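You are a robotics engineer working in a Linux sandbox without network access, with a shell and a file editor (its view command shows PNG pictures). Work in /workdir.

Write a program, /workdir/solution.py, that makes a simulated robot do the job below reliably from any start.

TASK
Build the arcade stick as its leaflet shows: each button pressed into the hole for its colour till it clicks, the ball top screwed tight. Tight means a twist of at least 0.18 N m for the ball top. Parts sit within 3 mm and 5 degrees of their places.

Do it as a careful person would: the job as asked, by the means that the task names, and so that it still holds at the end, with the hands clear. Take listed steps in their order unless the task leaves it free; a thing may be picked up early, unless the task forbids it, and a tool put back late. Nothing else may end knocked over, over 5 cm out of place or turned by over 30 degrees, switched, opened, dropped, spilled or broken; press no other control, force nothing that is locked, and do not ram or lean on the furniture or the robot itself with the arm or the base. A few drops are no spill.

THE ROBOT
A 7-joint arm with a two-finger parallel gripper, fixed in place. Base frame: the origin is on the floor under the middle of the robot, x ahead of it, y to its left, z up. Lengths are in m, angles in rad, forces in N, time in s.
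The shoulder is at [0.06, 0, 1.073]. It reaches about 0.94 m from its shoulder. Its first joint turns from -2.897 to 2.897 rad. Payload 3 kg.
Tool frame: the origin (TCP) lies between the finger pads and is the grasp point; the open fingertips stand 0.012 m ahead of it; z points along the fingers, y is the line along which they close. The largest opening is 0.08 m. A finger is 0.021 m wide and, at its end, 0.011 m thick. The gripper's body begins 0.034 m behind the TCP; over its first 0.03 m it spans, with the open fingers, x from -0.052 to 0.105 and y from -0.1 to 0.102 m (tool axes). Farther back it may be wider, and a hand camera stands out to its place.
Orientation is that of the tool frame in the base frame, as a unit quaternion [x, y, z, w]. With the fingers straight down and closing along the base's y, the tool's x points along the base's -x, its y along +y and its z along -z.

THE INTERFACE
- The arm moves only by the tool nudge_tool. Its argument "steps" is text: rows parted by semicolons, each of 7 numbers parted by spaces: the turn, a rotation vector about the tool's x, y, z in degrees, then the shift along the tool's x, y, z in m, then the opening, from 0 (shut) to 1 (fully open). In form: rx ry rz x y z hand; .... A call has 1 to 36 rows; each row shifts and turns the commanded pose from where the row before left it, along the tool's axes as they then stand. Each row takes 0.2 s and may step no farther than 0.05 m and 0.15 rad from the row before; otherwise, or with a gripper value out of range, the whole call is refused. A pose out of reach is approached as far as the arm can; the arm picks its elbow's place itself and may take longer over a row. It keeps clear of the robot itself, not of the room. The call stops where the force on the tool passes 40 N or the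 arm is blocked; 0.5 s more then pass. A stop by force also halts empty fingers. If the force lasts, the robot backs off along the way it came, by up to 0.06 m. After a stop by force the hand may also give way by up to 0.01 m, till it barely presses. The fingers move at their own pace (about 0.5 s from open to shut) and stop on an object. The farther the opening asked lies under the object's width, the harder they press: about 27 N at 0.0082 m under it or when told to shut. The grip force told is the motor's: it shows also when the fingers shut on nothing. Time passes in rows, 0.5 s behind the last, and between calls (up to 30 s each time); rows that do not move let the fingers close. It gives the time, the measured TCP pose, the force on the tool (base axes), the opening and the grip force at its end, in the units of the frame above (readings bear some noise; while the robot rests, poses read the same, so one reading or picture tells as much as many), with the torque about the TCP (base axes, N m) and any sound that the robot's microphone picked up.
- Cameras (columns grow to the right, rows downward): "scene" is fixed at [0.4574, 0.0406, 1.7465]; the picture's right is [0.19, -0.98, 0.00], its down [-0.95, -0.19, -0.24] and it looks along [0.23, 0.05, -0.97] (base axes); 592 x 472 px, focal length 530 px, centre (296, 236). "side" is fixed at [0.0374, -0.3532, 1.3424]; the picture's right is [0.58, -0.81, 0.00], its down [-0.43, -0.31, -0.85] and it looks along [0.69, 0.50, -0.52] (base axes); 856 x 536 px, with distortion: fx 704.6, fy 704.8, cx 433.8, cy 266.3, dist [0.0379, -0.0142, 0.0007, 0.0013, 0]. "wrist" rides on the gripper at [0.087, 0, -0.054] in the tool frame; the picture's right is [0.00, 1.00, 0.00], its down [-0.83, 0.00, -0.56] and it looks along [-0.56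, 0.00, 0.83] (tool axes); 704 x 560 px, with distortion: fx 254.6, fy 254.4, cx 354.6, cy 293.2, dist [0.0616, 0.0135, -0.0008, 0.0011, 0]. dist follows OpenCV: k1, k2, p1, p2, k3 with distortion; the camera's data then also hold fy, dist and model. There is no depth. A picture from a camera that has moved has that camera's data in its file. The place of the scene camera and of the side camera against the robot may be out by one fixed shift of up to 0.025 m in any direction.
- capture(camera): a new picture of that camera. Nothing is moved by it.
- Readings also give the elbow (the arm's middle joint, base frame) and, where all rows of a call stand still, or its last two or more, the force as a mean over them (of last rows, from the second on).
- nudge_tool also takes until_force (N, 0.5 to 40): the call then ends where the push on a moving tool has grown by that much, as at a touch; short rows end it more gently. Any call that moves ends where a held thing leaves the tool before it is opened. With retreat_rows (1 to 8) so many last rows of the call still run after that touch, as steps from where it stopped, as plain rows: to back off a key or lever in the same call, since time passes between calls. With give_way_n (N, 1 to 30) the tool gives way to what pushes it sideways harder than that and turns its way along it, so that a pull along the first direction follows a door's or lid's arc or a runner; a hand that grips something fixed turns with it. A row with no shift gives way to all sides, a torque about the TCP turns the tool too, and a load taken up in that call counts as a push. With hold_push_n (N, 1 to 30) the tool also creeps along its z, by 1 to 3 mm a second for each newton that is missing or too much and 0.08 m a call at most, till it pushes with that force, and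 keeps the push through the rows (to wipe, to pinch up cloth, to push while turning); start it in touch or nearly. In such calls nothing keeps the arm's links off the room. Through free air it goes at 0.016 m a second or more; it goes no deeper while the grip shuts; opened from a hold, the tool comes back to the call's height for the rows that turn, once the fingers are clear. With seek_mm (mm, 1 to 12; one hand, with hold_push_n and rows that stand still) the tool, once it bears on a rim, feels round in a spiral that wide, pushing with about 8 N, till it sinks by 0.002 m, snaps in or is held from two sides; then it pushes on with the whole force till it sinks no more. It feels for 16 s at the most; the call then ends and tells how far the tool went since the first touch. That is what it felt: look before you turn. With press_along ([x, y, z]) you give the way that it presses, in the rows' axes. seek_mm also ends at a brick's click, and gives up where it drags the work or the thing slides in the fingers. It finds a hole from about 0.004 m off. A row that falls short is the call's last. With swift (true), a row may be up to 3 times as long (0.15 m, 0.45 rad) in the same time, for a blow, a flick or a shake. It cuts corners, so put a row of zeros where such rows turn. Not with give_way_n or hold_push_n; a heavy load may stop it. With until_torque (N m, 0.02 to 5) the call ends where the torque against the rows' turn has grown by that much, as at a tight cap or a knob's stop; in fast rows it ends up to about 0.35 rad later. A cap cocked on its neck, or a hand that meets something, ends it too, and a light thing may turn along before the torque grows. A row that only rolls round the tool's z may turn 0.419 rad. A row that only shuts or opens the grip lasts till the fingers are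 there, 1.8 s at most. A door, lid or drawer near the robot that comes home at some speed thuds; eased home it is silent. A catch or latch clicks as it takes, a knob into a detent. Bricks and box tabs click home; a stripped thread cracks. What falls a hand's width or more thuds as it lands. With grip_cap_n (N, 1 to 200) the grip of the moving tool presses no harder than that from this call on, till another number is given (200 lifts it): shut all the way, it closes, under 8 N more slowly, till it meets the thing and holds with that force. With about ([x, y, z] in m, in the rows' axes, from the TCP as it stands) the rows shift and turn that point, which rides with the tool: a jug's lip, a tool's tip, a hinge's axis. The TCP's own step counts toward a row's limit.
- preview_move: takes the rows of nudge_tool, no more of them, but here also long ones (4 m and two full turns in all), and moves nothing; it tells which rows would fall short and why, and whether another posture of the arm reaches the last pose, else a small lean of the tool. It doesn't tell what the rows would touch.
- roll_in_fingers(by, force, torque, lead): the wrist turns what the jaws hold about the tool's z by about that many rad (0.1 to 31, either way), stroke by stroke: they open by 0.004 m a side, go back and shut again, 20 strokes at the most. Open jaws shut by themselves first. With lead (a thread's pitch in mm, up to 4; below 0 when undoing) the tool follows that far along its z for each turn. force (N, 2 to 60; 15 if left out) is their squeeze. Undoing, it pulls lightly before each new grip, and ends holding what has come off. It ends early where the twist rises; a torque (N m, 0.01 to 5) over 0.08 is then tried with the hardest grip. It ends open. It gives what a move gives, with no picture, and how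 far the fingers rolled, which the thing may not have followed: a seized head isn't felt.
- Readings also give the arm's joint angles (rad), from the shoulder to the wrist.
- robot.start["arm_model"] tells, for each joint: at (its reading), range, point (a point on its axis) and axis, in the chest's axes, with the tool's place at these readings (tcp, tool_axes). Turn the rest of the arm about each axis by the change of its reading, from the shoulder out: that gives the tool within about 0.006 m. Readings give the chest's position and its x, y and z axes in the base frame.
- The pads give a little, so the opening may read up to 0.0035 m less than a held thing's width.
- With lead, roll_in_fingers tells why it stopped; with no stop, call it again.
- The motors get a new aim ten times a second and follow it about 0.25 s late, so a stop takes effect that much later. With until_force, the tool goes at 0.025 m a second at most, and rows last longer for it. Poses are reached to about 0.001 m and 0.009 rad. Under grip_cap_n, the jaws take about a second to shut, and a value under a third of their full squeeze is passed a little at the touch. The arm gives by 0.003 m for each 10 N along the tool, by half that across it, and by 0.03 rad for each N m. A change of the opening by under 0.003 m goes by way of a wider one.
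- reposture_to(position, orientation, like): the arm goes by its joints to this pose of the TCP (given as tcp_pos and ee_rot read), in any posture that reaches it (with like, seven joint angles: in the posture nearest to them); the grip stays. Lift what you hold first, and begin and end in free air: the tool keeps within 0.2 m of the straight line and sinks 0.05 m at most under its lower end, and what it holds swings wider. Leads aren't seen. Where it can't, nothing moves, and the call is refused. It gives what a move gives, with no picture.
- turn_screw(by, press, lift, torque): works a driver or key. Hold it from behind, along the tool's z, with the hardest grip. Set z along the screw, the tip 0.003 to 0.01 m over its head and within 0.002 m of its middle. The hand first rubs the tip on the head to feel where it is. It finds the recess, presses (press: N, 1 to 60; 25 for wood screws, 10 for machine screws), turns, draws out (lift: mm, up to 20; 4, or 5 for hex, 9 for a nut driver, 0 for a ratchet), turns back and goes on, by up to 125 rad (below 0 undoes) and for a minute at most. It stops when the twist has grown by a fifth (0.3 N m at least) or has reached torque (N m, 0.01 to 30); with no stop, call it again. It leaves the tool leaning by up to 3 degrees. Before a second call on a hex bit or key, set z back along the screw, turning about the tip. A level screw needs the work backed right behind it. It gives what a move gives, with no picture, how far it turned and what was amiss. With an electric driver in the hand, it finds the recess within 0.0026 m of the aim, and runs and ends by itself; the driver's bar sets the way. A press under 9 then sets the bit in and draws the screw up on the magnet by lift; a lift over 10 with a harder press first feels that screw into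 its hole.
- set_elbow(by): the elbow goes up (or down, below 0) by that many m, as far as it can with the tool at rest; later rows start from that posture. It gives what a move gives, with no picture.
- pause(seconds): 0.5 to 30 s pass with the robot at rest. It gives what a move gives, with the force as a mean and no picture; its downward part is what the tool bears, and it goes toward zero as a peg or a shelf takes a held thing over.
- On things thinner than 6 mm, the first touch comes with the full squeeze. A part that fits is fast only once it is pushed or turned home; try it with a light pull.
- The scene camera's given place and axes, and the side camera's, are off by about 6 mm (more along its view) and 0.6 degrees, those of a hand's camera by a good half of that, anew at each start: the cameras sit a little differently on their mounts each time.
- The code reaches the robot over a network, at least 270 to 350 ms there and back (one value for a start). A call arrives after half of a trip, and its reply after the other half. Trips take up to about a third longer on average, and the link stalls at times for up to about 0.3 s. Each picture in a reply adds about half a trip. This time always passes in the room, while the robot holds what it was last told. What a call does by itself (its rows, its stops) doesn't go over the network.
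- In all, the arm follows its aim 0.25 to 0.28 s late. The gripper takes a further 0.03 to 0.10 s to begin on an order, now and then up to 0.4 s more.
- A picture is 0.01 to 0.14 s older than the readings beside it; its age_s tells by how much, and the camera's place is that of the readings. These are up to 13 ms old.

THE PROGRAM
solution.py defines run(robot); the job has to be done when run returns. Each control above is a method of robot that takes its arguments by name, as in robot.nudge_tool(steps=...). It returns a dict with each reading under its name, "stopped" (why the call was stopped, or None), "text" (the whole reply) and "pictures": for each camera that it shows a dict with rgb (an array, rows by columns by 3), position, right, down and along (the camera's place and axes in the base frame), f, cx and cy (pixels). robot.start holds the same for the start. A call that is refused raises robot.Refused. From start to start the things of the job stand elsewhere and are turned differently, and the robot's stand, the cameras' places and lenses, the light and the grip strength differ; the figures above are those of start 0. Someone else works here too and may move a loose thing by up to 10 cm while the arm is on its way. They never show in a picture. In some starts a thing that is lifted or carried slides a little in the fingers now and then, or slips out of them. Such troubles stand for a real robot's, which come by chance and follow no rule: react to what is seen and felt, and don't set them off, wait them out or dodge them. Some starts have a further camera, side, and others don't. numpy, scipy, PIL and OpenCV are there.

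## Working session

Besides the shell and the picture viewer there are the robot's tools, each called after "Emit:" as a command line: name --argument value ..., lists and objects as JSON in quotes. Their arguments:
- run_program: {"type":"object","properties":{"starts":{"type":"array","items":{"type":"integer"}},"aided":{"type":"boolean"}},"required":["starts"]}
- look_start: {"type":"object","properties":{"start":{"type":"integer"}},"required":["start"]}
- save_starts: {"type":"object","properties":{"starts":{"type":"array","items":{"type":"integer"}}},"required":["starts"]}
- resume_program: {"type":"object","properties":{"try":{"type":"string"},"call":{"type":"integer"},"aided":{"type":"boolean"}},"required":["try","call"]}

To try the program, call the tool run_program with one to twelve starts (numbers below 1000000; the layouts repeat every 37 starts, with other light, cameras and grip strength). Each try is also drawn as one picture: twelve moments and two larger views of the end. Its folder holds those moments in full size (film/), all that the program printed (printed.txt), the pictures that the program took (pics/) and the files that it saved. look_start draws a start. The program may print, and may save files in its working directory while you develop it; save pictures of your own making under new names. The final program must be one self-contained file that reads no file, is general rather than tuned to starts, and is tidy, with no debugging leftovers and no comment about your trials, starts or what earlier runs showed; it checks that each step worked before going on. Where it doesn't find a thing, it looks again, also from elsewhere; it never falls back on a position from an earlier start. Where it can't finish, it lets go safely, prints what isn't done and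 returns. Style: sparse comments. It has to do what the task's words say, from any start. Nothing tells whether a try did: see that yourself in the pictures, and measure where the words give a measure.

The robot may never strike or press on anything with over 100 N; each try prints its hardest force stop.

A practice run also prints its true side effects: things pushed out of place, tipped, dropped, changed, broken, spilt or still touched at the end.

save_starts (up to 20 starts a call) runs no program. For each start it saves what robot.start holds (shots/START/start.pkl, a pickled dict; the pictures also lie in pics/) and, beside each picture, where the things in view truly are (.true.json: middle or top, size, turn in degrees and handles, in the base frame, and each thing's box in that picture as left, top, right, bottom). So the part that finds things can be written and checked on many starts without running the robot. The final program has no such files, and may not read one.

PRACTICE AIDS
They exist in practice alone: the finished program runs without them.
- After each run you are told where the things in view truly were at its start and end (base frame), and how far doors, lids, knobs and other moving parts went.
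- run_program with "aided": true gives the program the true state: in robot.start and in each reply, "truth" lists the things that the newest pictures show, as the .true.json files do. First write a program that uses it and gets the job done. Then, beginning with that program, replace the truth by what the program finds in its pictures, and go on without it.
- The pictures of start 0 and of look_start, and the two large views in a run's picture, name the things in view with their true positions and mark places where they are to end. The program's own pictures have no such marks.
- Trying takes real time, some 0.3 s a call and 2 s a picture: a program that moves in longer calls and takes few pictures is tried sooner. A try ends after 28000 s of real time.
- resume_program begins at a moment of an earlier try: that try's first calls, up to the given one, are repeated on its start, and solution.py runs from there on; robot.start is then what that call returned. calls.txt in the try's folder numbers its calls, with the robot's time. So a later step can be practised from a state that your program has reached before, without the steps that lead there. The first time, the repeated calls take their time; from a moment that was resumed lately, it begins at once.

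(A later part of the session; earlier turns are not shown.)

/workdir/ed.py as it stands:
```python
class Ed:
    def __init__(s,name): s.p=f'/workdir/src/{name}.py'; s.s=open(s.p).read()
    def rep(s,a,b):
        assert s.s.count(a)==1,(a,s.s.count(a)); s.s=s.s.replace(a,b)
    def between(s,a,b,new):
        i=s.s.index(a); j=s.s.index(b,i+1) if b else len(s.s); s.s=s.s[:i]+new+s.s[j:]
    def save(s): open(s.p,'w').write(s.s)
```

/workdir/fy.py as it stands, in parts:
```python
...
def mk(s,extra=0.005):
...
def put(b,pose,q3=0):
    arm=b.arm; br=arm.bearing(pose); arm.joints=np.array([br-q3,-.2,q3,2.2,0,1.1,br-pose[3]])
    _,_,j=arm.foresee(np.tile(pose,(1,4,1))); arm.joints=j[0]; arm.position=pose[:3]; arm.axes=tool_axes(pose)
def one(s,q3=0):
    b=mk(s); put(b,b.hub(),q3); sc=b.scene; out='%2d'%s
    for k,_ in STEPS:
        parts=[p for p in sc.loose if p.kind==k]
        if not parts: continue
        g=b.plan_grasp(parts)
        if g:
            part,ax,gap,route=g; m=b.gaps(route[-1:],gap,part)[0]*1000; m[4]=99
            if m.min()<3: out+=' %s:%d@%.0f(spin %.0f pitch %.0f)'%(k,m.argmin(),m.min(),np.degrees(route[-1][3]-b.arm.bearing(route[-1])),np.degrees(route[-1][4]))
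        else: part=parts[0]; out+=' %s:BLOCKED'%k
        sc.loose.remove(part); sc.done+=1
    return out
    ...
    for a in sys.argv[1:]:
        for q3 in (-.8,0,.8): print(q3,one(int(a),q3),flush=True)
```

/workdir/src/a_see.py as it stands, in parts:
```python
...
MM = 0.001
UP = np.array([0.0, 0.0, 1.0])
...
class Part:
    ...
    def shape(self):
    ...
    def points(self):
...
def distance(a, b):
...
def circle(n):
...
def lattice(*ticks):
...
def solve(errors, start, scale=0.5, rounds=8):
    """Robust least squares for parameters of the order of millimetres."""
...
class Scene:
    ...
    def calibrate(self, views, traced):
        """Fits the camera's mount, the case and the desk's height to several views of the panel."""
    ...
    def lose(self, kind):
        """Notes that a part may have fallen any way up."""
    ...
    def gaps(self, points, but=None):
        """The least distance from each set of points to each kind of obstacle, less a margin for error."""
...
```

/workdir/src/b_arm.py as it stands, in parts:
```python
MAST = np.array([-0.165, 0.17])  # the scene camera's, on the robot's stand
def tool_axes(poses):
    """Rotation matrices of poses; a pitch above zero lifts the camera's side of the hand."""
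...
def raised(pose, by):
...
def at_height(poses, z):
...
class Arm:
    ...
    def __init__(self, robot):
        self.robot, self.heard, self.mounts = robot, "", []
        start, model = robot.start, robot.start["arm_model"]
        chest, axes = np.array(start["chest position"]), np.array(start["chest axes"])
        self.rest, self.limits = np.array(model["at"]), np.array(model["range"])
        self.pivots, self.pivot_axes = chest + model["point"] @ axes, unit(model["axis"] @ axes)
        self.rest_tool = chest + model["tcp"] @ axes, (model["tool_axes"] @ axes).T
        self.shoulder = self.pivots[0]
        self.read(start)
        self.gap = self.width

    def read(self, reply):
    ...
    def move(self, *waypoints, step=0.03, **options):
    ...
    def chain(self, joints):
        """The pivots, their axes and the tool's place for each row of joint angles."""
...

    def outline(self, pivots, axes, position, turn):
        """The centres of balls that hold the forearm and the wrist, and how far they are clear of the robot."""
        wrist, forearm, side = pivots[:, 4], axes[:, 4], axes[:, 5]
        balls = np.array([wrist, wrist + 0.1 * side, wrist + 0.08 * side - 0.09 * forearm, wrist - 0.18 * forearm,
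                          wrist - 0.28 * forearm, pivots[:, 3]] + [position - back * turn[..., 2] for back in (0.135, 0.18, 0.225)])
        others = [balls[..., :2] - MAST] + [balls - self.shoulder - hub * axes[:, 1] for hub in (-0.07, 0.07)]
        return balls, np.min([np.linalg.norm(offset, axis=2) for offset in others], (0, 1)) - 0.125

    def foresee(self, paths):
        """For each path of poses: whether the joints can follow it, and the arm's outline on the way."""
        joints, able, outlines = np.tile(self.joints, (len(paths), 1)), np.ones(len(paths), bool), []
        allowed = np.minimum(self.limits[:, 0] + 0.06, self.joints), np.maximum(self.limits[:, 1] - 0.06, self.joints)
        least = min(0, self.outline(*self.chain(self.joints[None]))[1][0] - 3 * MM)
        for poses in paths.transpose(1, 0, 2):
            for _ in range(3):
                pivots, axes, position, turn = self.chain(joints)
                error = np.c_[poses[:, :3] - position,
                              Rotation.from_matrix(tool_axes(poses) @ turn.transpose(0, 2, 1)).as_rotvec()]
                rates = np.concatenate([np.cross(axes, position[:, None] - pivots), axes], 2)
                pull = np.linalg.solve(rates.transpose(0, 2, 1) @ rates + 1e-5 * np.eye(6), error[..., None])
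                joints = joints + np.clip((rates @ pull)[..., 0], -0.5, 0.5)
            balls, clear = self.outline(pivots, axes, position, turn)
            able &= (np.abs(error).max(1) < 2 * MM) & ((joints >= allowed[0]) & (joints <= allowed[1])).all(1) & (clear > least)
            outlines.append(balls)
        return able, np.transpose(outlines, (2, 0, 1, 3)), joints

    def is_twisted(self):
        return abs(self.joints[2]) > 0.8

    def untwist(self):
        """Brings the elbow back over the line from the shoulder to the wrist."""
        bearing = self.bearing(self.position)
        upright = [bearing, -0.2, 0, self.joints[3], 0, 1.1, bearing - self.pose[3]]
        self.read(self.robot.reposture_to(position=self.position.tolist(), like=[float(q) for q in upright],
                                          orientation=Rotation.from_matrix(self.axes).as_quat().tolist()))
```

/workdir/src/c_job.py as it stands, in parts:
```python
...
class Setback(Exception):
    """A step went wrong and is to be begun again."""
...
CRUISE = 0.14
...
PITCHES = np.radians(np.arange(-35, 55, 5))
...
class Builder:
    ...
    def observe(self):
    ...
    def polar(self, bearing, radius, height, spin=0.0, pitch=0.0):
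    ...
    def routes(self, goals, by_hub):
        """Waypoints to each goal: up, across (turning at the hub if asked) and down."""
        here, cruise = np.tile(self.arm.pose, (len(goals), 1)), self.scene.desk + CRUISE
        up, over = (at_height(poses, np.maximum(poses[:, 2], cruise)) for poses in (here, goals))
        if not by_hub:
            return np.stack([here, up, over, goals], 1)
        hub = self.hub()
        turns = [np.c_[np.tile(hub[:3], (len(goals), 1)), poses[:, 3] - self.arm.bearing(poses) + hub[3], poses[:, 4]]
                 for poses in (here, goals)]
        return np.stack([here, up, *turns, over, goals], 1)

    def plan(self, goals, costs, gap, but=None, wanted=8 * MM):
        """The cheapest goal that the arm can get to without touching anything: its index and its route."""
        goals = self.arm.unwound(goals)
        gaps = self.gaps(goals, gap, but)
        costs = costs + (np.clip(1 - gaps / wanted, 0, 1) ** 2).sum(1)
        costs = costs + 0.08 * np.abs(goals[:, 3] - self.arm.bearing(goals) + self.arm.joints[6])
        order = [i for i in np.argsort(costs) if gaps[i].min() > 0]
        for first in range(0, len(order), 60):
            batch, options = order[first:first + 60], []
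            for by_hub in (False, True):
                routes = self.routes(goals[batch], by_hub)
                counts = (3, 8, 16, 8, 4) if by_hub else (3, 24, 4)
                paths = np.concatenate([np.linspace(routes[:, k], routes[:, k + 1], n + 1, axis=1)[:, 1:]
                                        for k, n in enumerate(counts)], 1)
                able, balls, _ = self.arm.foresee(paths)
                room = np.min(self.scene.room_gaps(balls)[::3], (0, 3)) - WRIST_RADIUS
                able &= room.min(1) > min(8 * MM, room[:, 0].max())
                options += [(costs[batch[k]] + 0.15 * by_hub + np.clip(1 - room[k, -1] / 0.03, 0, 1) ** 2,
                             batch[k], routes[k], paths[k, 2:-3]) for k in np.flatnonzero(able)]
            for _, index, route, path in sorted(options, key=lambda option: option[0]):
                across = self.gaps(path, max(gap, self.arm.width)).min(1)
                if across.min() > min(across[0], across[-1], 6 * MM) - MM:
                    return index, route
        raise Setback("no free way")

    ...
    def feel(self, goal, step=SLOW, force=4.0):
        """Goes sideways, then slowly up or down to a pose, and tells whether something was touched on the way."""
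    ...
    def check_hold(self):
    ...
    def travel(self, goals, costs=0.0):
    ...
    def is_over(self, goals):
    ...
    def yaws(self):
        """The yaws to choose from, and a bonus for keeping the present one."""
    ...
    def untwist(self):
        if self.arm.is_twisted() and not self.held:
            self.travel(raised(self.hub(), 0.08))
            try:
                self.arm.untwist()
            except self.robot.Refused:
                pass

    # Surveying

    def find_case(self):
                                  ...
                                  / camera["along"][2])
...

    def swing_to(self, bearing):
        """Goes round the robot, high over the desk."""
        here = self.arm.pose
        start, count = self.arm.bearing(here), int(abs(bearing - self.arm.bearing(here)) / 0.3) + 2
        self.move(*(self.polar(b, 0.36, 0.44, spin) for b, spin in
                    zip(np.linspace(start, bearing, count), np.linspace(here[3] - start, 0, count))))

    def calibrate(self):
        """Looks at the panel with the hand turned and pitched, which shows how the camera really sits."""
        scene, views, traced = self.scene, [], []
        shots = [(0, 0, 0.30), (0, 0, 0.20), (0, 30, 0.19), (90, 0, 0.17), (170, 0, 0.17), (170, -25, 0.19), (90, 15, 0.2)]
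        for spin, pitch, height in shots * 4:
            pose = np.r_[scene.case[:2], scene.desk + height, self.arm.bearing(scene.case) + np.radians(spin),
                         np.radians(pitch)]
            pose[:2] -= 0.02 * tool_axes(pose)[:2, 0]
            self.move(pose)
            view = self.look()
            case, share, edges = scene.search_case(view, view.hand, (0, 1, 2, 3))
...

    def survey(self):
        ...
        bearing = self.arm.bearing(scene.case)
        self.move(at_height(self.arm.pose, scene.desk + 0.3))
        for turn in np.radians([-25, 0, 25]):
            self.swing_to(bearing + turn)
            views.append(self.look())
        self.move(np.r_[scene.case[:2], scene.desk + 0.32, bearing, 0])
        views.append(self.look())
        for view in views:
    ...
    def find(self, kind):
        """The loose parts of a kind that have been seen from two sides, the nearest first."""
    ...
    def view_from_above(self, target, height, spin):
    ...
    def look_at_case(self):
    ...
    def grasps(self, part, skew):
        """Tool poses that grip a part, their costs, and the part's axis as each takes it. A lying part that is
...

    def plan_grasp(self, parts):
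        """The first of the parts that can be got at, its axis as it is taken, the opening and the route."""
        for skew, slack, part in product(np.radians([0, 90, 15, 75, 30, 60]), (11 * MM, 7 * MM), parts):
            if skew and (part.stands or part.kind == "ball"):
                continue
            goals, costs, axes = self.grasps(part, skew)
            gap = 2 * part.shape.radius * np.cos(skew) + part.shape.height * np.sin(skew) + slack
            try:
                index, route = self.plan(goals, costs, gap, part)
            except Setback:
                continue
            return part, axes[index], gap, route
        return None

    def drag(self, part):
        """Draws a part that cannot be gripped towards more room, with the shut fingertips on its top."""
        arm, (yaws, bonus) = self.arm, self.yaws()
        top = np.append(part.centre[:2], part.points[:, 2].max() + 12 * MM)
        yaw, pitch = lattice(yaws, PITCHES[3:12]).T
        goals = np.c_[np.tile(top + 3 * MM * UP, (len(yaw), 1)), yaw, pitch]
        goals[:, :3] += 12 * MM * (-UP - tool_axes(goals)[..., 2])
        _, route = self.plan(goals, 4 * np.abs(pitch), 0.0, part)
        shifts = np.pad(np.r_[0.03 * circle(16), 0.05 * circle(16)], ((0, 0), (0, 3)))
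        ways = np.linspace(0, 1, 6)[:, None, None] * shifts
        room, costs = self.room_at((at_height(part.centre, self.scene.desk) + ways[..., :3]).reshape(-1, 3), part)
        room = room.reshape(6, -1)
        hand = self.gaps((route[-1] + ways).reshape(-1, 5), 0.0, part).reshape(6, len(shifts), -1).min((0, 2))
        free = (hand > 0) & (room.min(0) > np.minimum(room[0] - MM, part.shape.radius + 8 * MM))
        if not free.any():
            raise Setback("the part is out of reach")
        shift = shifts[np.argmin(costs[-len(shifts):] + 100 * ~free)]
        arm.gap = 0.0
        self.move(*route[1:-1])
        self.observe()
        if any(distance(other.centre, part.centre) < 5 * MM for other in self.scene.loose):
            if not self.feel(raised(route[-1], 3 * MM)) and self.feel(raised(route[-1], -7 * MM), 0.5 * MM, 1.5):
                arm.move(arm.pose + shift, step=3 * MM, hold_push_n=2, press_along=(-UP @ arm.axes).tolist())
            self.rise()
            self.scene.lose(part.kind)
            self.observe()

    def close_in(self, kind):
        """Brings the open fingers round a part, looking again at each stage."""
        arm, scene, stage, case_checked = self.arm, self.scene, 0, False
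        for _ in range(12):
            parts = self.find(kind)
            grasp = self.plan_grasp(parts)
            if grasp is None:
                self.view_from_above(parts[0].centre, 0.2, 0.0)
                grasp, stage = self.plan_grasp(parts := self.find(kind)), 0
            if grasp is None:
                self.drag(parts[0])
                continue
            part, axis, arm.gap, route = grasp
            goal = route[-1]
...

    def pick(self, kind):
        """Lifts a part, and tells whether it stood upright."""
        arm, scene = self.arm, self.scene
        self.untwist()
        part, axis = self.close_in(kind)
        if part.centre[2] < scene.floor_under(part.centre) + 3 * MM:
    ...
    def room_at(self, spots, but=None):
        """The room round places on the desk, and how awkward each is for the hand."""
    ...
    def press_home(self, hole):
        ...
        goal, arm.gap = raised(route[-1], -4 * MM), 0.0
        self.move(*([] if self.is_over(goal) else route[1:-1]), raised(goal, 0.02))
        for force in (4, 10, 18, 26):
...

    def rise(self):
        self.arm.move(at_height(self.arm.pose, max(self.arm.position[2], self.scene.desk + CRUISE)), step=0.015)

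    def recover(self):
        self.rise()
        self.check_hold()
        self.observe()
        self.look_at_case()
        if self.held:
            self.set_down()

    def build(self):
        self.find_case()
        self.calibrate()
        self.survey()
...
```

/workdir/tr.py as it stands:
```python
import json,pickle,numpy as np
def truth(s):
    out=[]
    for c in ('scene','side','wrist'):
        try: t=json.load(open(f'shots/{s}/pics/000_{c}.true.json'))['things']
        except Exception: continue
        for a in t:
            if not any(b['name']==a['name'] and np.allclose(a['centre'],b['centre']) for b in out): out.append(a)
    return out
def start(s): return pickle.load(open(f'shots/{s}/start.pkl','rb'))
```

```bash
cd /workdir && python - <<'E'
from ed import Ed
e=Ed('b_arm')
e.rep('''        self.shoulder = self.pivots[0]
''','''        self.shoulder, self.limits[3, 0] = self.pivots[0], 0.8  # the elbow stays a little bent
''')
e.between('''    def outline(self, pivots''',None,'''    def outline(self, pivots, axes, position, turn):
        """The centres of balls that hold the forearm and the wrist, and how far they are clear of the robot."""
        wrist, forearm, side = pivots[:, 4], axes[:, 4], axes[:, 5]
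        balls = np.array([wrist + 0.1 * side, wrist + 0.08 * side - 0.09 * forearm, pivots[:, 3]]
                         + [wrist - back * forearm for back in (0, 0.18, 0.28)]
                         + [position - back * turn[..., 2] for back in (0.135, 0.18, 0.225)])
        offsets = [balls[..., :2] - MAST] + [balls - self.shoulder - hub * axes[:, 1] for hub in (-0.07, 0.07)]
        return balls, np.min([np.linalg.norm(offset, axis=2) for offset in offsets], (0, 1)) - 0.125

    def foresee(self, paths, granted):
        """For each path of poses: whether the joints can follow it, and the arm's outline on the way.
        The first few poses are taken for granted."""
        joints, slacks, outlines = np.tile(self.joints, (len(paths), 1)), [], []
        model_error = self.chain(self.joints[None])[2] - self.position
        for poses in paths.transpose(1, 0, 2):
            for _ in range(3):
                pivots, axes, position, turn = self.chain(joints)
                error = np.c_[poses[:, :3] + model_error - position,
                              Rotation.from_matrix(tool_axes(poses) @ turn.transpose(0, 2, 1)).as_rotvec()]
                rates = np.concatenate([np.cross(axes, position[:, None] - pivots), axes], 2)
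                pull = np.linalg.solve(rates.transpose(0, 2, 1) @ rates + 1e-5 * np.eye(6), error[..., None])
                joints = joints + np.clip((rates @ pull)[..., 0], -0.5, 0.5)
            balls, clear = self.outline(pivots, axes, position, turn)
            slacks.append(np.c_[joints - self.limits[:, 0] - 0.06, self.limits[:, 1] - 0.06 - joints, clear,
                                3 * MM - np.abs(error)])
            outlines.append(balls)
        able = (np.min(slacks[granted:], 0) > np.minimum(slacks[granted - 1] - 2 * MM, 0)).all(1)
        return able, np.transpose(outlines, (2, 0, 1, 3))

    def is_twisted(self):
        return abs(self.joints[2]) > 0.6

    def reposture(self, pose, twist=0.0):
        """Goes to a pose by the joints, with the elbow over the line from the shoulder to the wrist or twisted aside."""
        bearing = self.bearing(pose)
        like = [bearing - twist, -0.3, twist, 2.4, 0, 1.1, bearing - pose[3]]
        try:
            self.read(self.robot.reposture_to(position=pose[:3].tolist(), like=[float(angle) for angle in like],
                                              orientation=Rotation.from_matrix(tool_axes(pose)).as_quat().tolist()))
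        except self.robot.Refused:
            pass
''')
e.save()
e=Ed('c_job')
e.rep('''        up, over = (at_height(poses, np.maximum(poses[:, 2], cruise)) for poses in (here, goals))
        if not by_hub:
            return np.stack([here, up, over, goals], 1)
''','''        up, over = (at_height(poses, np.maximum(poses[:, 2], cruise)) for poses in (here, goals))
        if not by_hub:
            there = self.is_over(goals)
            up[there], over[there] = here[there], at_height(goals[there], here[0, 2])
            return np.stack([here, up, over, goals], 1)
''')
e.rep("able, balls, _ = self.arm.foresee(paths)","able, balls = self.arm.foresee(paths, counts[0])")
e.between('''    def untwist(self):''','''    # Surveying''','''    def rise(self):
        self.arm.move(at_height(self.arm.pose, max(self.arm.position[2], self.scene.desk + CRUISE)), step=0.015)

    def regroup(self, twist=0.0):
        """Takes the hand to the hub and sets the elbow anew."""
        hub = raised(self.hub(), 0.08)
        try:
            self.travel(hub)
        except Setback:
            self.rise()
            self.arm.move(self.routes(hub[None], True)[0, 2], hub)
        self.arm.reposture(self.arm.pose, twist)

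''')
e.rep('''    def rise(self):
        self.arm.move(at_height(self.arm.pose, max(self.arm.position[2], self.scene.desk + CRUISE)), step=0.015)

    def recover(self):
        self.rise()
        self.check_hold()
        self.observe()
        self.look_at_case()
''','''    def recover(self):
        self.rise()
        self.check_hold()
        self.observe()
        self.regroup()
        self.look_at_case()
''')
e.between('''    def swing_to(self, bearing):''','''    def calibrate(self):''','''    def swing_to(self, bearing):
        """Goes round the robot to a place high over the desk."""
        arm, here = self.arm, self.arm.pose
        start = arm.bearing(here)
        ends = [start, distance(here, arm.shoulder), here[2] - self.scene.desk, here[3] - start, here[4]], [bearing, 0.36, 0.44, 0, 0]
        way = [self.polar(*place) for place in np.linspace(*ends, 7)[1:]]
        if arm.move(*way) or arm.is_twisted():
            arm.reposture(way[-1])

''')
e.rep('''            pose = np.r_[scene.case[:2], scene.desk + height, self.arm.bearing(scene.case) + np.radians(spin),
                         np.radians(pitch)]
            pose[:2] -= 0.02 * tool_axes(pose)[:2, 0]
            self.move(pose)
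''','''            radius = max(distance(scene.case, self.arm.shoulder), 0.41)
            pose = self.polar(self.arm.bearing(scene.case), radius, height, *np.radians([spin, pitch]))
            pose[:2] -= 0.02 * tool_axes(pose)[:2, 0]
            self.arm.move(pose)
''')
e.rep('''        self.move(at_height(self.arm.pose, scene.desk + 0.3))
        for turn''','''        self.arm.move(at_height(self.arm.pose, scene.desk + 0.3))
        for turn''')
e.rep('''        self.move(np.r_[scene.case[:2], scene.desk + 0.32, bearing, 0])
''','''        self.arm.move(np.r_[scene.case[:2], scene.desk + 0.32, bearing, 0])
''')
e.between('''    def plan_grasp(self, parts):''','''    def drag(self, part):''','''    def plan_grasp(self, parts):
        """The first of the parts that can be got at, its axis as it is taken, the opening and the route."""
        leeways = np.array([(11, 0), (7, 0), (7, 5)]) * MM
        for skew, (slack, off_centre), part in product(np.radians([0, 90, 15, 75, 30, 60]), leeways, parts):
            if (skew and (part.stands or part.kind == "ball")) or (off_centre and not part.stands):
                continue
            goals, costs, axes = self.grasps(part, skew)
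            goals[:, :2] += off_centre * np.sign(goals[:, 4:].round(3)) * np.c_[np.cos(goals[:, 3]), np.sin(goals[:, 3])]
            gap = 2 * part.shape.radius * np.cos(skew) + part.shape.height * np.sin(skew) + slack
            try:
                index, route = self.plan(goals, costs, gap, part)
            except Setback:
                continue
            return part, axes[index], gap, route
        return None

    def work_for_grasp(self, kind):
        """Where there is no grasp: looks again, tries other postures, and at last makes room."""
        self.view_from_above(self.find(kind)[0].centre, 0.2, 0.0)
        for twist in (0.7, -0.7, 0.0):
            if self.plan_grasp(self.find(kind)):
                return
            self.regroup(twist)
        parts = self.find(kind)
        near = sorted(self.scene.loose, key=lambda other: distance(other.centre, parts[0].centre))[:4]
        if not self.plan_grasp(parts) and not any(self.drag(part) for part in near if part.confirmed):
            raise Setback("the part is out of reach")

''')
e.between('''    def drag(self, part):''','''    def pick(self, kind):''','''    def drag(self, part):
        """Draws a part towards more room with the shut fingertips on its top. Tells whether there was a way to."""
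        arm, (yaws, _) = self.arm, self.yaws()
        yaw, pitch = lattice(yaws, PITCHES).T
        goals = np.c_[np.tile(np.append(part.centre[:2], part.points[:, 2].max() + 3 * MM), (len(yaw), 1)), yaw, pitch]
        lowest_edge = np.c_[-np.clip(pitch / 0.35, -1, 1) * 10.5 * MM, 0 * pitch, 0 * pitch + 12 * MM]
        goals[:, :3] -= np.einsum("nij,nj->ni", tool_axes(goals), lowest_edge)
        try:
            _, route = self.plan(goals, 4 * np.abs(pitch), 0.0, part)
        except Setback:
            return False
        shifts = np.pad(np.r_[0.03 * circle(16), 0.05 * circle(16)], ((0, 0), (0, 3)))
        ways = np.linspace(0, 1, 6)[:, None, None] * shifts
        room, costs = self.room_at((at_height(part.centre, self.scene.desk) + ways[..., :3]).reshape(-1, 3), part)
        room = room.reshape(6, -1)
        hand = self.gaps((route[-1] + ways).reshape(-1, 5), 0.0, part).reshape(6, len(shifts), -1).min((0, 2))
        free = (hand > 0) & (room.min(0) > np.minimum(room[0] - MM, part.shape.radius + 8 * MM))
        if part.kind == "washer" or not free.any():
            return False
        shift = shifts[np.argmin(costs[-len(shifts):] + 100 * ~free)]
        arm.gap = 0.0
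        self.move(*route[1:-1])
        self.observe()
        if any(distance(other.centre, part.centre) < 5 * MM for other in self.scene.loose):
            if not self.feel(raised(route[-1], 3 * MM)) and self.feel(raised(route[-1], -7 * MM), 0.5 * MM, 1.5):
                arm.move(arm.pose + shift, step=3 * MM, hold_push_n=2, press_along=(-UP @ arm.axes).tolist())
            self.rise()
            self.scene.lose(part.kind)
            self.observe()
        return True

    def close_in(self, kind):
        """Brings the open fingers round a part, looking again at each stage."""
        arm, scene, stage, case_checked = self.arm, self.scene, 0, False
        for _ in range(16):
            grasp = self.plan_grasp(self.find(kind))
            if grasp is None:
                self.work_for_grasp(kind)
                stage = 0
                continue
            part, axis, arm.gap, route = grasp
            goal = route[-1]
            if scene.case_in_doubt and stage and not case_checked:
                stage, case_checked = 0, self.look_at_case()
                continue
            if not self.is_over(goal) or stage == 0:
                self.move(*route[1:-1])
                stage = 1
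            elif stage == 1 or distance(arm.position, goal) > 4 * MM:
                if self.feel(raised(goal, 0.03)):
                    raise Setback("something is in the way")
                stage = 2
            elif self.feel(goal, 1.5 * MM) and arm.position[2] > goal[2] + 4 * MM:
                raise Setback("the fingers met something")
            else:
                return part, axis
            self.observe()
        raise Setback("the part does not stay in place")

''')
e.rep('''        self.untwist()
        part, axis''','''        if arm.is_twisted():
            self.regroup()
        part, axis''')
e.rep("self.move(*([] if self.is_over(goal) else route[1:-1]), raised(goal, 0.02))","self.move(*route[1:-1], raised(goal, 0.02))")
e.save()
s=open('fy.py').read()
s=s.replace("    _,_,j=arm.foresee(np.tile(pose,(1,4,1))); arm.joints=j[0]; arm.position=pose[:3]; arm.axes=tool_axes(pose)","""    for _ in range(12):
        pv,ax,pos,turn=arm.chain(arm.joints[None]); er=np.r_[pose[:3]-pos[0],Rotation.from_matrix(tool_axes(pose)@turn[0].T).as_rotvec()]
        J=np.concatenate([np.cross(ax[0],pos-pv[0]),ax[0]],1); arm.joints=arm.joints+np.clip(J@np.linalg.solve(J.T@J+1e-5*np.eye(6),er),-.5,.5)
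    arm.position=pose[:3]; arm.axes=tool_axes(pose)""").replace("put(b,b.hub(),q3)","put(b,raised(b.hub(),.08),q3)").replace("(-.8,0,.8)","(-.7,0,.7)")
open('fy.py','w').write(s)
E
python fy.py 6 31 35 15; python - <<'E'
from fy import *
b=mk(28); sc=b.scene; sc.to_sheet+=1; sc.past_sheet_edge-=1; sc.walls=sc.walls[0],sc.walls[1]+1; sc.to_tall+=1; sc.off_desk-=1
for r in (.27,.30,.33,.8,.85,.89,.92,.95):
    p=Part('teal',np.r_[b.polar(-.6,r,0)[:2],.753]); sc.loose=[p]; g=b.plan_grasp([p]); print(r, g and np.degrees(g[3][-1][3:]-[-.6,0]))
E
```

```text
-0.7  6 yellow:5@1(spin 179 pitch 35) orange:0@2(spin 26 pitch -35)
0  6 yellow:5@1(spin 179 pitch 35) orange:0@2(spin 26 pitch -35)
0.7  6 yellow:5@1(spin 179 pitch 35) orange:0@2(spin 26 pitch -35)
-0.7 31 start:BLOCKED orange:5@3(spin -117 pitch 0) yellow:BLOCKED
0 31 orange:5@3(spin 71 pitch 0) yellow:BLOCKED
0.7 31 orange:5@3(spin 71 pitch 0) yellow:5@2(spin 46 pitch -35)
-0.7 35 sleeve:BLOCKED
0 35 sleeve:BLOCKED
0.7 35 sleeve:BLOCKED
-0.7 15 purple:5@0(spin -90 pitch 20)
0 15 purple:5@0(spin -90 pitch 20)
0.7 15 purple:5@0(spin 90 pitch -20)
0.27 [-36.7  15. ]
0.3 [-36.7  10. ]
0.33 [-36.7   0. ]
0.8 [-36.7 -10. ]
0.85 [ -3.1 -25. ]
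0.89 None
0.92 None
0.95 None
```

```bash
cd /workdir && ls && wc -l src/*.py && cat fy.py && cat build.py
```

```text
__pycache__
ba.py
bt.py
build.py
cal.pkl
d1.py
d10.py
d11.py
d12.py
d2.py
d3.py
d4.py
d5.py
d6.py
d7.py
d8.py
d9.py
e1.py
ed.py
ev.py
fy.py
fz.py
lg.py
m1.py
m2.py
m3.py
m4.py
m5.py
m6.py
m7.py
m8.py
mont.py
ortho.py
pics
q.py
q2.py
q3.py
q4.py
rp.py
runs
shots
show.py
sm.py
solution.py
src
st.py
start0
t1.py
t2.py
t3.py
t4.py
t5.py
tr.py
v
xlib.py
  836 src/a_see.py
  163 src/b_arm.py
  690 src/c_job.py
   82 src/dbg.py
   14 src/exp.py
    1 src/oracle.py
 1786 total
"""offline feasibility with a run's map: fy.py STARTS"""
import sys,pickle,glob,os,time
from tr import truth,start
ns={}
for p in ('a_see','b_arm','c_job'): exec(compile(open(f'/workdir/src/{p}.py').read(),p,'exec'),ns)
globals().update({k:v for k,v in ns.items() if not k.startswith('__')})
np.set_printoptions(suppress=True,precision=1,linewidth=200)
class Fake:
    class Refused(Exception): pass
def mk(s,extra=0.005):
    d=os.path.dirname(sorted(glob.glob(f'runs/*_start{s}/map.pkl'))[-1]); M=pickle.load(open(d+'/map.pkl','rb')); L=s%37
    T=truth(L); r=Fake(); r.start=start(L); b=Builder(r); sc=b.scene
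    g=lambda n:[a for a in T if a['name']==n]
    a=g('arcade stick case')[0]; sc.case=np.r_[a['centre'][:2],.7936,np.radians(a['yaw'])]
    w=g('dust washer')[0]; a=(g('peg stand') or [w])[0]; sc.stand=np.r_[a['centre'][:2],.751,np.radians(a['yaw'])]
    sc.grid=Grid(M['corner']+.72,.74,.72,4*MM)
    for k in ('to_mat','to_tall','to_sheet','past_sheet_edge','off_desk'): setattr(sc,k,M[k])
    sc.walls=M['walls'][0],M['walls'][1]+(extra if int(d[5:8])<=28 else 0)
    sc.loose=[Part(k,np.array(a['centre'])) for k,a in zip(BUTTONS[1:],g('arcade button'))]
    for k,n in (('start','small start button'),('sleeve','shaft sleeve'),('washer','dust washer'),('ball','ball top')):
        a=g(n)[0]; sc.loose.append(Part(k,np.array(a['centre']),UP if a['tilt']<45 or k=='ball' else about_z(np.radians(a['yaw']+90))[:,0]))
    for p in sc.loose: p.confirmed=True
    put(b,b.hub()); return b
def put(b,pose,q3=0):
    arm=b.arm; br=arm.bearing(pose); arm.joints=np.array([br-q3,-.2,q3,2.2,0,1.1,br-pose[3]])
    for _ in range(12):
        pv,ax,pos,turn=arm.chain(arm.joints[None]); er=np.r_[pose[:3]-pos[0],Rotation.from_matrix(tool_axes(pose)@turn[0].T).as_rotvec()]
        J=np.concatenate([np.cross(ax[0],pos-pv[0]),ax[0]],1); arm.joints=arm.joints+np.clip(J@np.linalg.solve(J.T@J+1e-5*np.eye(6),er),-.5,.5)
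    arm.position=pose[:3]; arm.axes=tool_axes(pose)
def one(s,q3=0):
    b=mk(s); put(b,raised(b.hub(),.08),q3); sc=b.scene; out='%2d'%s
    for k,_ in STEPS:
        parts=[p for p in sc.loose if p.kind==k]
        if not parts: continue
        g=b.plan_grasp(parts)
        if g:
            part,ax,gap,route=g; m=b.gaps(route[-1:],gap,part)[0]*1000; m[4]=99
            if m.min()<3: out+=' %s:%d@%.0f(spin %.0f pitch %.0f)'%(k,m.argmin(),m.min(),np.degrees(route[-1][3]-b.arm.bearing(route[-1])),np.degrees(route[-1][4]))
        else: part=parts[0]; out+=' %s:BLOCKED'%k
        sc.loose.remove(part); sc.done+=1
    return out
if __name__=='__main__':
    for a in sys.argv[1:]:
        for q3 in (-.7,0,.7): print(q3,one(int(a),q3),flush=True)
import sys
parts=['a_see','b_arm','c_job']+sys.argv[1:]
text=''.join(open(f'src/{p}.py').read() for p in parts)
compile(text,'solution.py','exec')
open('solution.py','w').write(text); print('built',parts,text.count('\n'),'lines')
```

```bash
cd /workdir && cat src/b_arm.py
```

```text
MAST = np.array([-0.165, 0.17])  # the scene camera's, on the robot's stand


def tool_axes(poses):
    """Rotation matrices of poses; a pitch above zero lifts the camera's side of the hand."""
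    yaw, pitch = poses[..., 3], poses[..., 4:]
    ahead = np.stack([np.cos(yaw), np.sin(yaw), np.zeros_like(yaw)], -1)
    return np.stack([np.sin(pitch) * UP - np.cos(pitch) * ahead, np.cross(UP, ahead),
                     -np.cos(pitch) * UP - np.sin(pitch) * ahead], -1)


def raised(pose, by):
    return pose + by * np.eye(5)[2]


def at_height(poses, z):
    poses = np.array(poses, float)
    poses[..., 2] = z
    return poses


def hand_points(gap):
    """Surface points of the fingers, the palm, the camera on its stalk and the box opposite."""
    across = np.linspace(-102, 102, 19)
    x, y = lattice([-29, -19, -10, 0, 10, 19, 29], across).T
    palm = np.c_[x, y, -np.maximum(np.interp(np.abs(x), [10, 19, 29], [23, 26, 31]), np.interp(np.abs(y), [66, 102], [23, 37]))]
    pieces = [palm, lattice([-33, 33], across[::2], [-38, -65, -100]), lattice([-53, -40], [-24, -8, 8, 24], [-47, -85]),
              lattice([45, 60], [0], [-60]), lattice([72, 88, 105], [-16, 0, 16], [-49, -78])]
    return np.concatenate([np.concatenate(pieces) * MM, *finger_points(gap)])


class Arm:
    """Moves the tool, and foresees how the joints will follow it."""

    def __init__(self, robot):
        self.robot, self.heard, self.mounts = robot, "", []
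        start, model = robot.start, robot.start["arm_model"]
        chest, axes = np.array(start["chest position"]), np.array(start["chest axes"])
        self.rest, self.limits = np.array(model["at"]), np.array(model["range"])
        self.pivots, self.pivot_axes = chest + model["point"] @ axes, unit(model["axis"] @ axes)
        self.rest_tool = chest + model["tcp"] @ axes, (model["tool_axes"] @ axes).T
        self.shoulder, self.limits[3, 0] = self.pivots[0], 0.8  # the elbow stays a little bent
        self.read(start)
        self.gap = self.width

    def read(self, reply):
        self.position, self.axes = np.array(reply["tcp_pos"]), Rotation.from_quat(reply["ee_rot"]).as_matrix()
        self.joints, self.width = np.array(reply["joint angles"]), reply["grip_width"]
        self.force = np.array(reply["ft_force"])
        self.heard += "".join(line for line in reply["text"].splitlines() if line.startswith("heard"))
        return reply["stopped"] or ("a pose is out of reach" if "out of reach" in reply["text"] else None)

    def bearing(self, poses):
        return np.arctan2(poses[..., 1] - self.shoulder[1], poses[..., 0] - self.shoulder[0])

    def unwound(self, poses):
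        """The poses with the yaws at which the wrist's last joint reaches them."""
        poses = np.array(poses, float)
        middle = self.bearing(poses) - self.limits[6].mean()
        poses[..., 3] = middle + wrap(poses[..., 3] - middle)
        return poses

    @property
    def pose(self):
        yaw, middle = np.arctan2(-self.axes[0, 1], self.axes[1, 1]), self.bearing(self.position) - self.joints[6]
        return np.r_[self.position, middle + wrap(yaw - middle), np.arcsin(self.axes[2, 0])]

    def capture(self):
        """A wrist picture. The camera's place is read more finely than the tool's, so it renews that too."""
        picture = self.robot.capture(camera="wrist")["pictures"]["wrist"]
        view = View(picture, self.position, self.axes, self.width)
        position, axes = view.given
        self.mounts.append(axes.T @ np.c_[self.axes, self.position - position])
        mount = np.mean(self.mounts, 0)
        self.axes = view.tool_axes = Rotation.from_matrix(axes @ mount[:, :3]).as_matrix()
        self.position = view.tool_position = position + axes @ mount[:, 3]
        return view

    def follow(self, poses, **options):
        """Takes one row to each pose; gives the reason if it was stopped."""
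        for first in range(0, len(poses), 34):
            position, axes, rows = self.position, self.axes, []
            for pose in poses[first:first + 34]:
                turned = tool_axes(pose)
                turn = Rotation.from_matrix(axes.T @ turned).as_rotvec(degrees=True)
                rows.append([*turn, *(pose[:3] - position) @ axes])
                position, axes = pose[:3], turned
            stopped = self.nudge(rows + [[0] * 6] * 2, **options)
            if stopped:
                return stopped
        return None

    def nudge(self, rows, **options):
        steps = ";".join(" ".join(f"{value:.6f}" for value in (*row, min(self.gap / 0.08, 1))) for row in rows)
        return self.read(self.robot.nudge_tool(steps=steps, **options))

    def move(self, *waypoints, step=0.03, **options):
        poses, last = [], self.pose
        for goal in waypoints:
            change = goal - last
            rows = max(np.linalg.norm(change[:3]) / step, np.linalg.norm(change[3:]) / 0.11)
            if rows > 0.02 or goal is waypoints[-1]:
                poses += list(np.linspace(last, goal, int(np.ceil(rows)) + 1 + (rows == 0))[1:])
                last = goal
        return self.follow(poses, **options)

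    def grip(self, gap):
        self.gap = gap
        self.nudge([[0] * 6] * 2)

    def chain(self, joints):
        """The pivots, their axes and the tool's place for each row of joint angles."""
        turn, shift, pivots, axes = np.tile(np.eye(3), (len(joints), 1, 1)), np.zeros((len(joints), 3)), [], []
        for pivot, axis, angles in zip(self.pivots, self.pivot_axes, (joints - self.rest).T):
            pivots.append(turn @ pivot + shift)
            axes.append(turn @ axis)
            turn = turn @ Rotation.from_rotvec(angles[:, None] * axis).as_matrix()
            shift = pivots[-1] - turn @ pivot
        return np.stack(pivots, 1), np.stack(axes, 1), turn @ self.rest_tool[0] + shift, turn @ self.rest_tool[1]

    def outline(self, pivots, axes, position, turn):
        """The centres of balls that hold the forearm and the wrist, and how far they are clear of the robot."""
        wrist, forearm, side = pivots[:, 4], axes[:, 4], axes[:, 5]
        balls = np.array([wrist + 0.1 * side, wrist + 0.08 * side - 0.09 * forearm, pivots[:, 3]]
                         + [wrist - back * forearm for back in (0, 0.18, 0.28)]
                         + [position - back * turn[..., 2] for back in (0.135, 0.18, 0.225)])
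        offsets = [balls[..., :2] - MAST] + [balls - self.shoulder - hub * axes[:, 1] for hub in (-0.07, 0.07)]
        return balls, np.min([np.linalg.norm(offset, axis=2) for offset in offsets], (0, 1)) - 0.125

    def foresee(self, paths, granted):
        """For each path of poses: whether the joints can follow it, and the arm's outline on the way.
        The first few poses are taken for granted."""
        joints, slacks, outlines = np.tile(self.joints, (len(paths), 1)), [], []
        model_error = self.chain(self.joints[None])[2] - self.position
        for poses in paths.transpose(1, 0, 2):
            for _ in range(3):
                pivots, axes, position, turn = self.chain(joints)
                error = np.c_[poses[:, :3] + model_error - position,
                              Rotation.from_matrix(tool_axes(poses) @ turn.transpose(0, 2, 1)).as_rotvec()]
                rates = np.concatenate([np.cross(axes, position[:, None] - pivots), axes], 2)
                pull = np.linalg.solve(rates.transpose(0, 2, 1) @ rates + 1e-5 * np.eye(6), error[..., None])
                joints = joints + np.clip((rates @ pull)[..., 0], -0.5, 0.5)
            balls, clear = self.outline(pivots, axes, position, turn)
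            slacks.append(np.c_[joints - self.limits[:, 0] - 0.06, self.limits[:, 1] - 0.06 - joints, clear,
                                3 * MM - np.abs(error)])
            outlines.append(balls)
        able = (np.min(slacks[granted:], 0) > np.minimum(slacks[granted - 1] - 2 * MM, 0)).all(1)
        return able, np.transpose(outlines, (2, 0, 1, 3))

    def is_twisted(self):
        return abs(self.joints[2]) > 0.6

    def reposture(self, pose, twist=0.0):
        """Goes to a pose by the joints, with the elbow over the line from the shoulder to the wrist or twisted aside."""
        bearing = self.bearing(pose)
        like = [bearing - twist, -0.3, twist, 2.4, 0, 1.1, bearing - pose[3]]
        try:
            self.read(self.robot.reposture_to(position=pose[:3].tolist(), like=[float(angle) for angle in like],
                                              orientation=Rotation.from_matrix(tool_axes(pose)).as_quat().tolist()))
        except self.robot.Refused:
            pass
```

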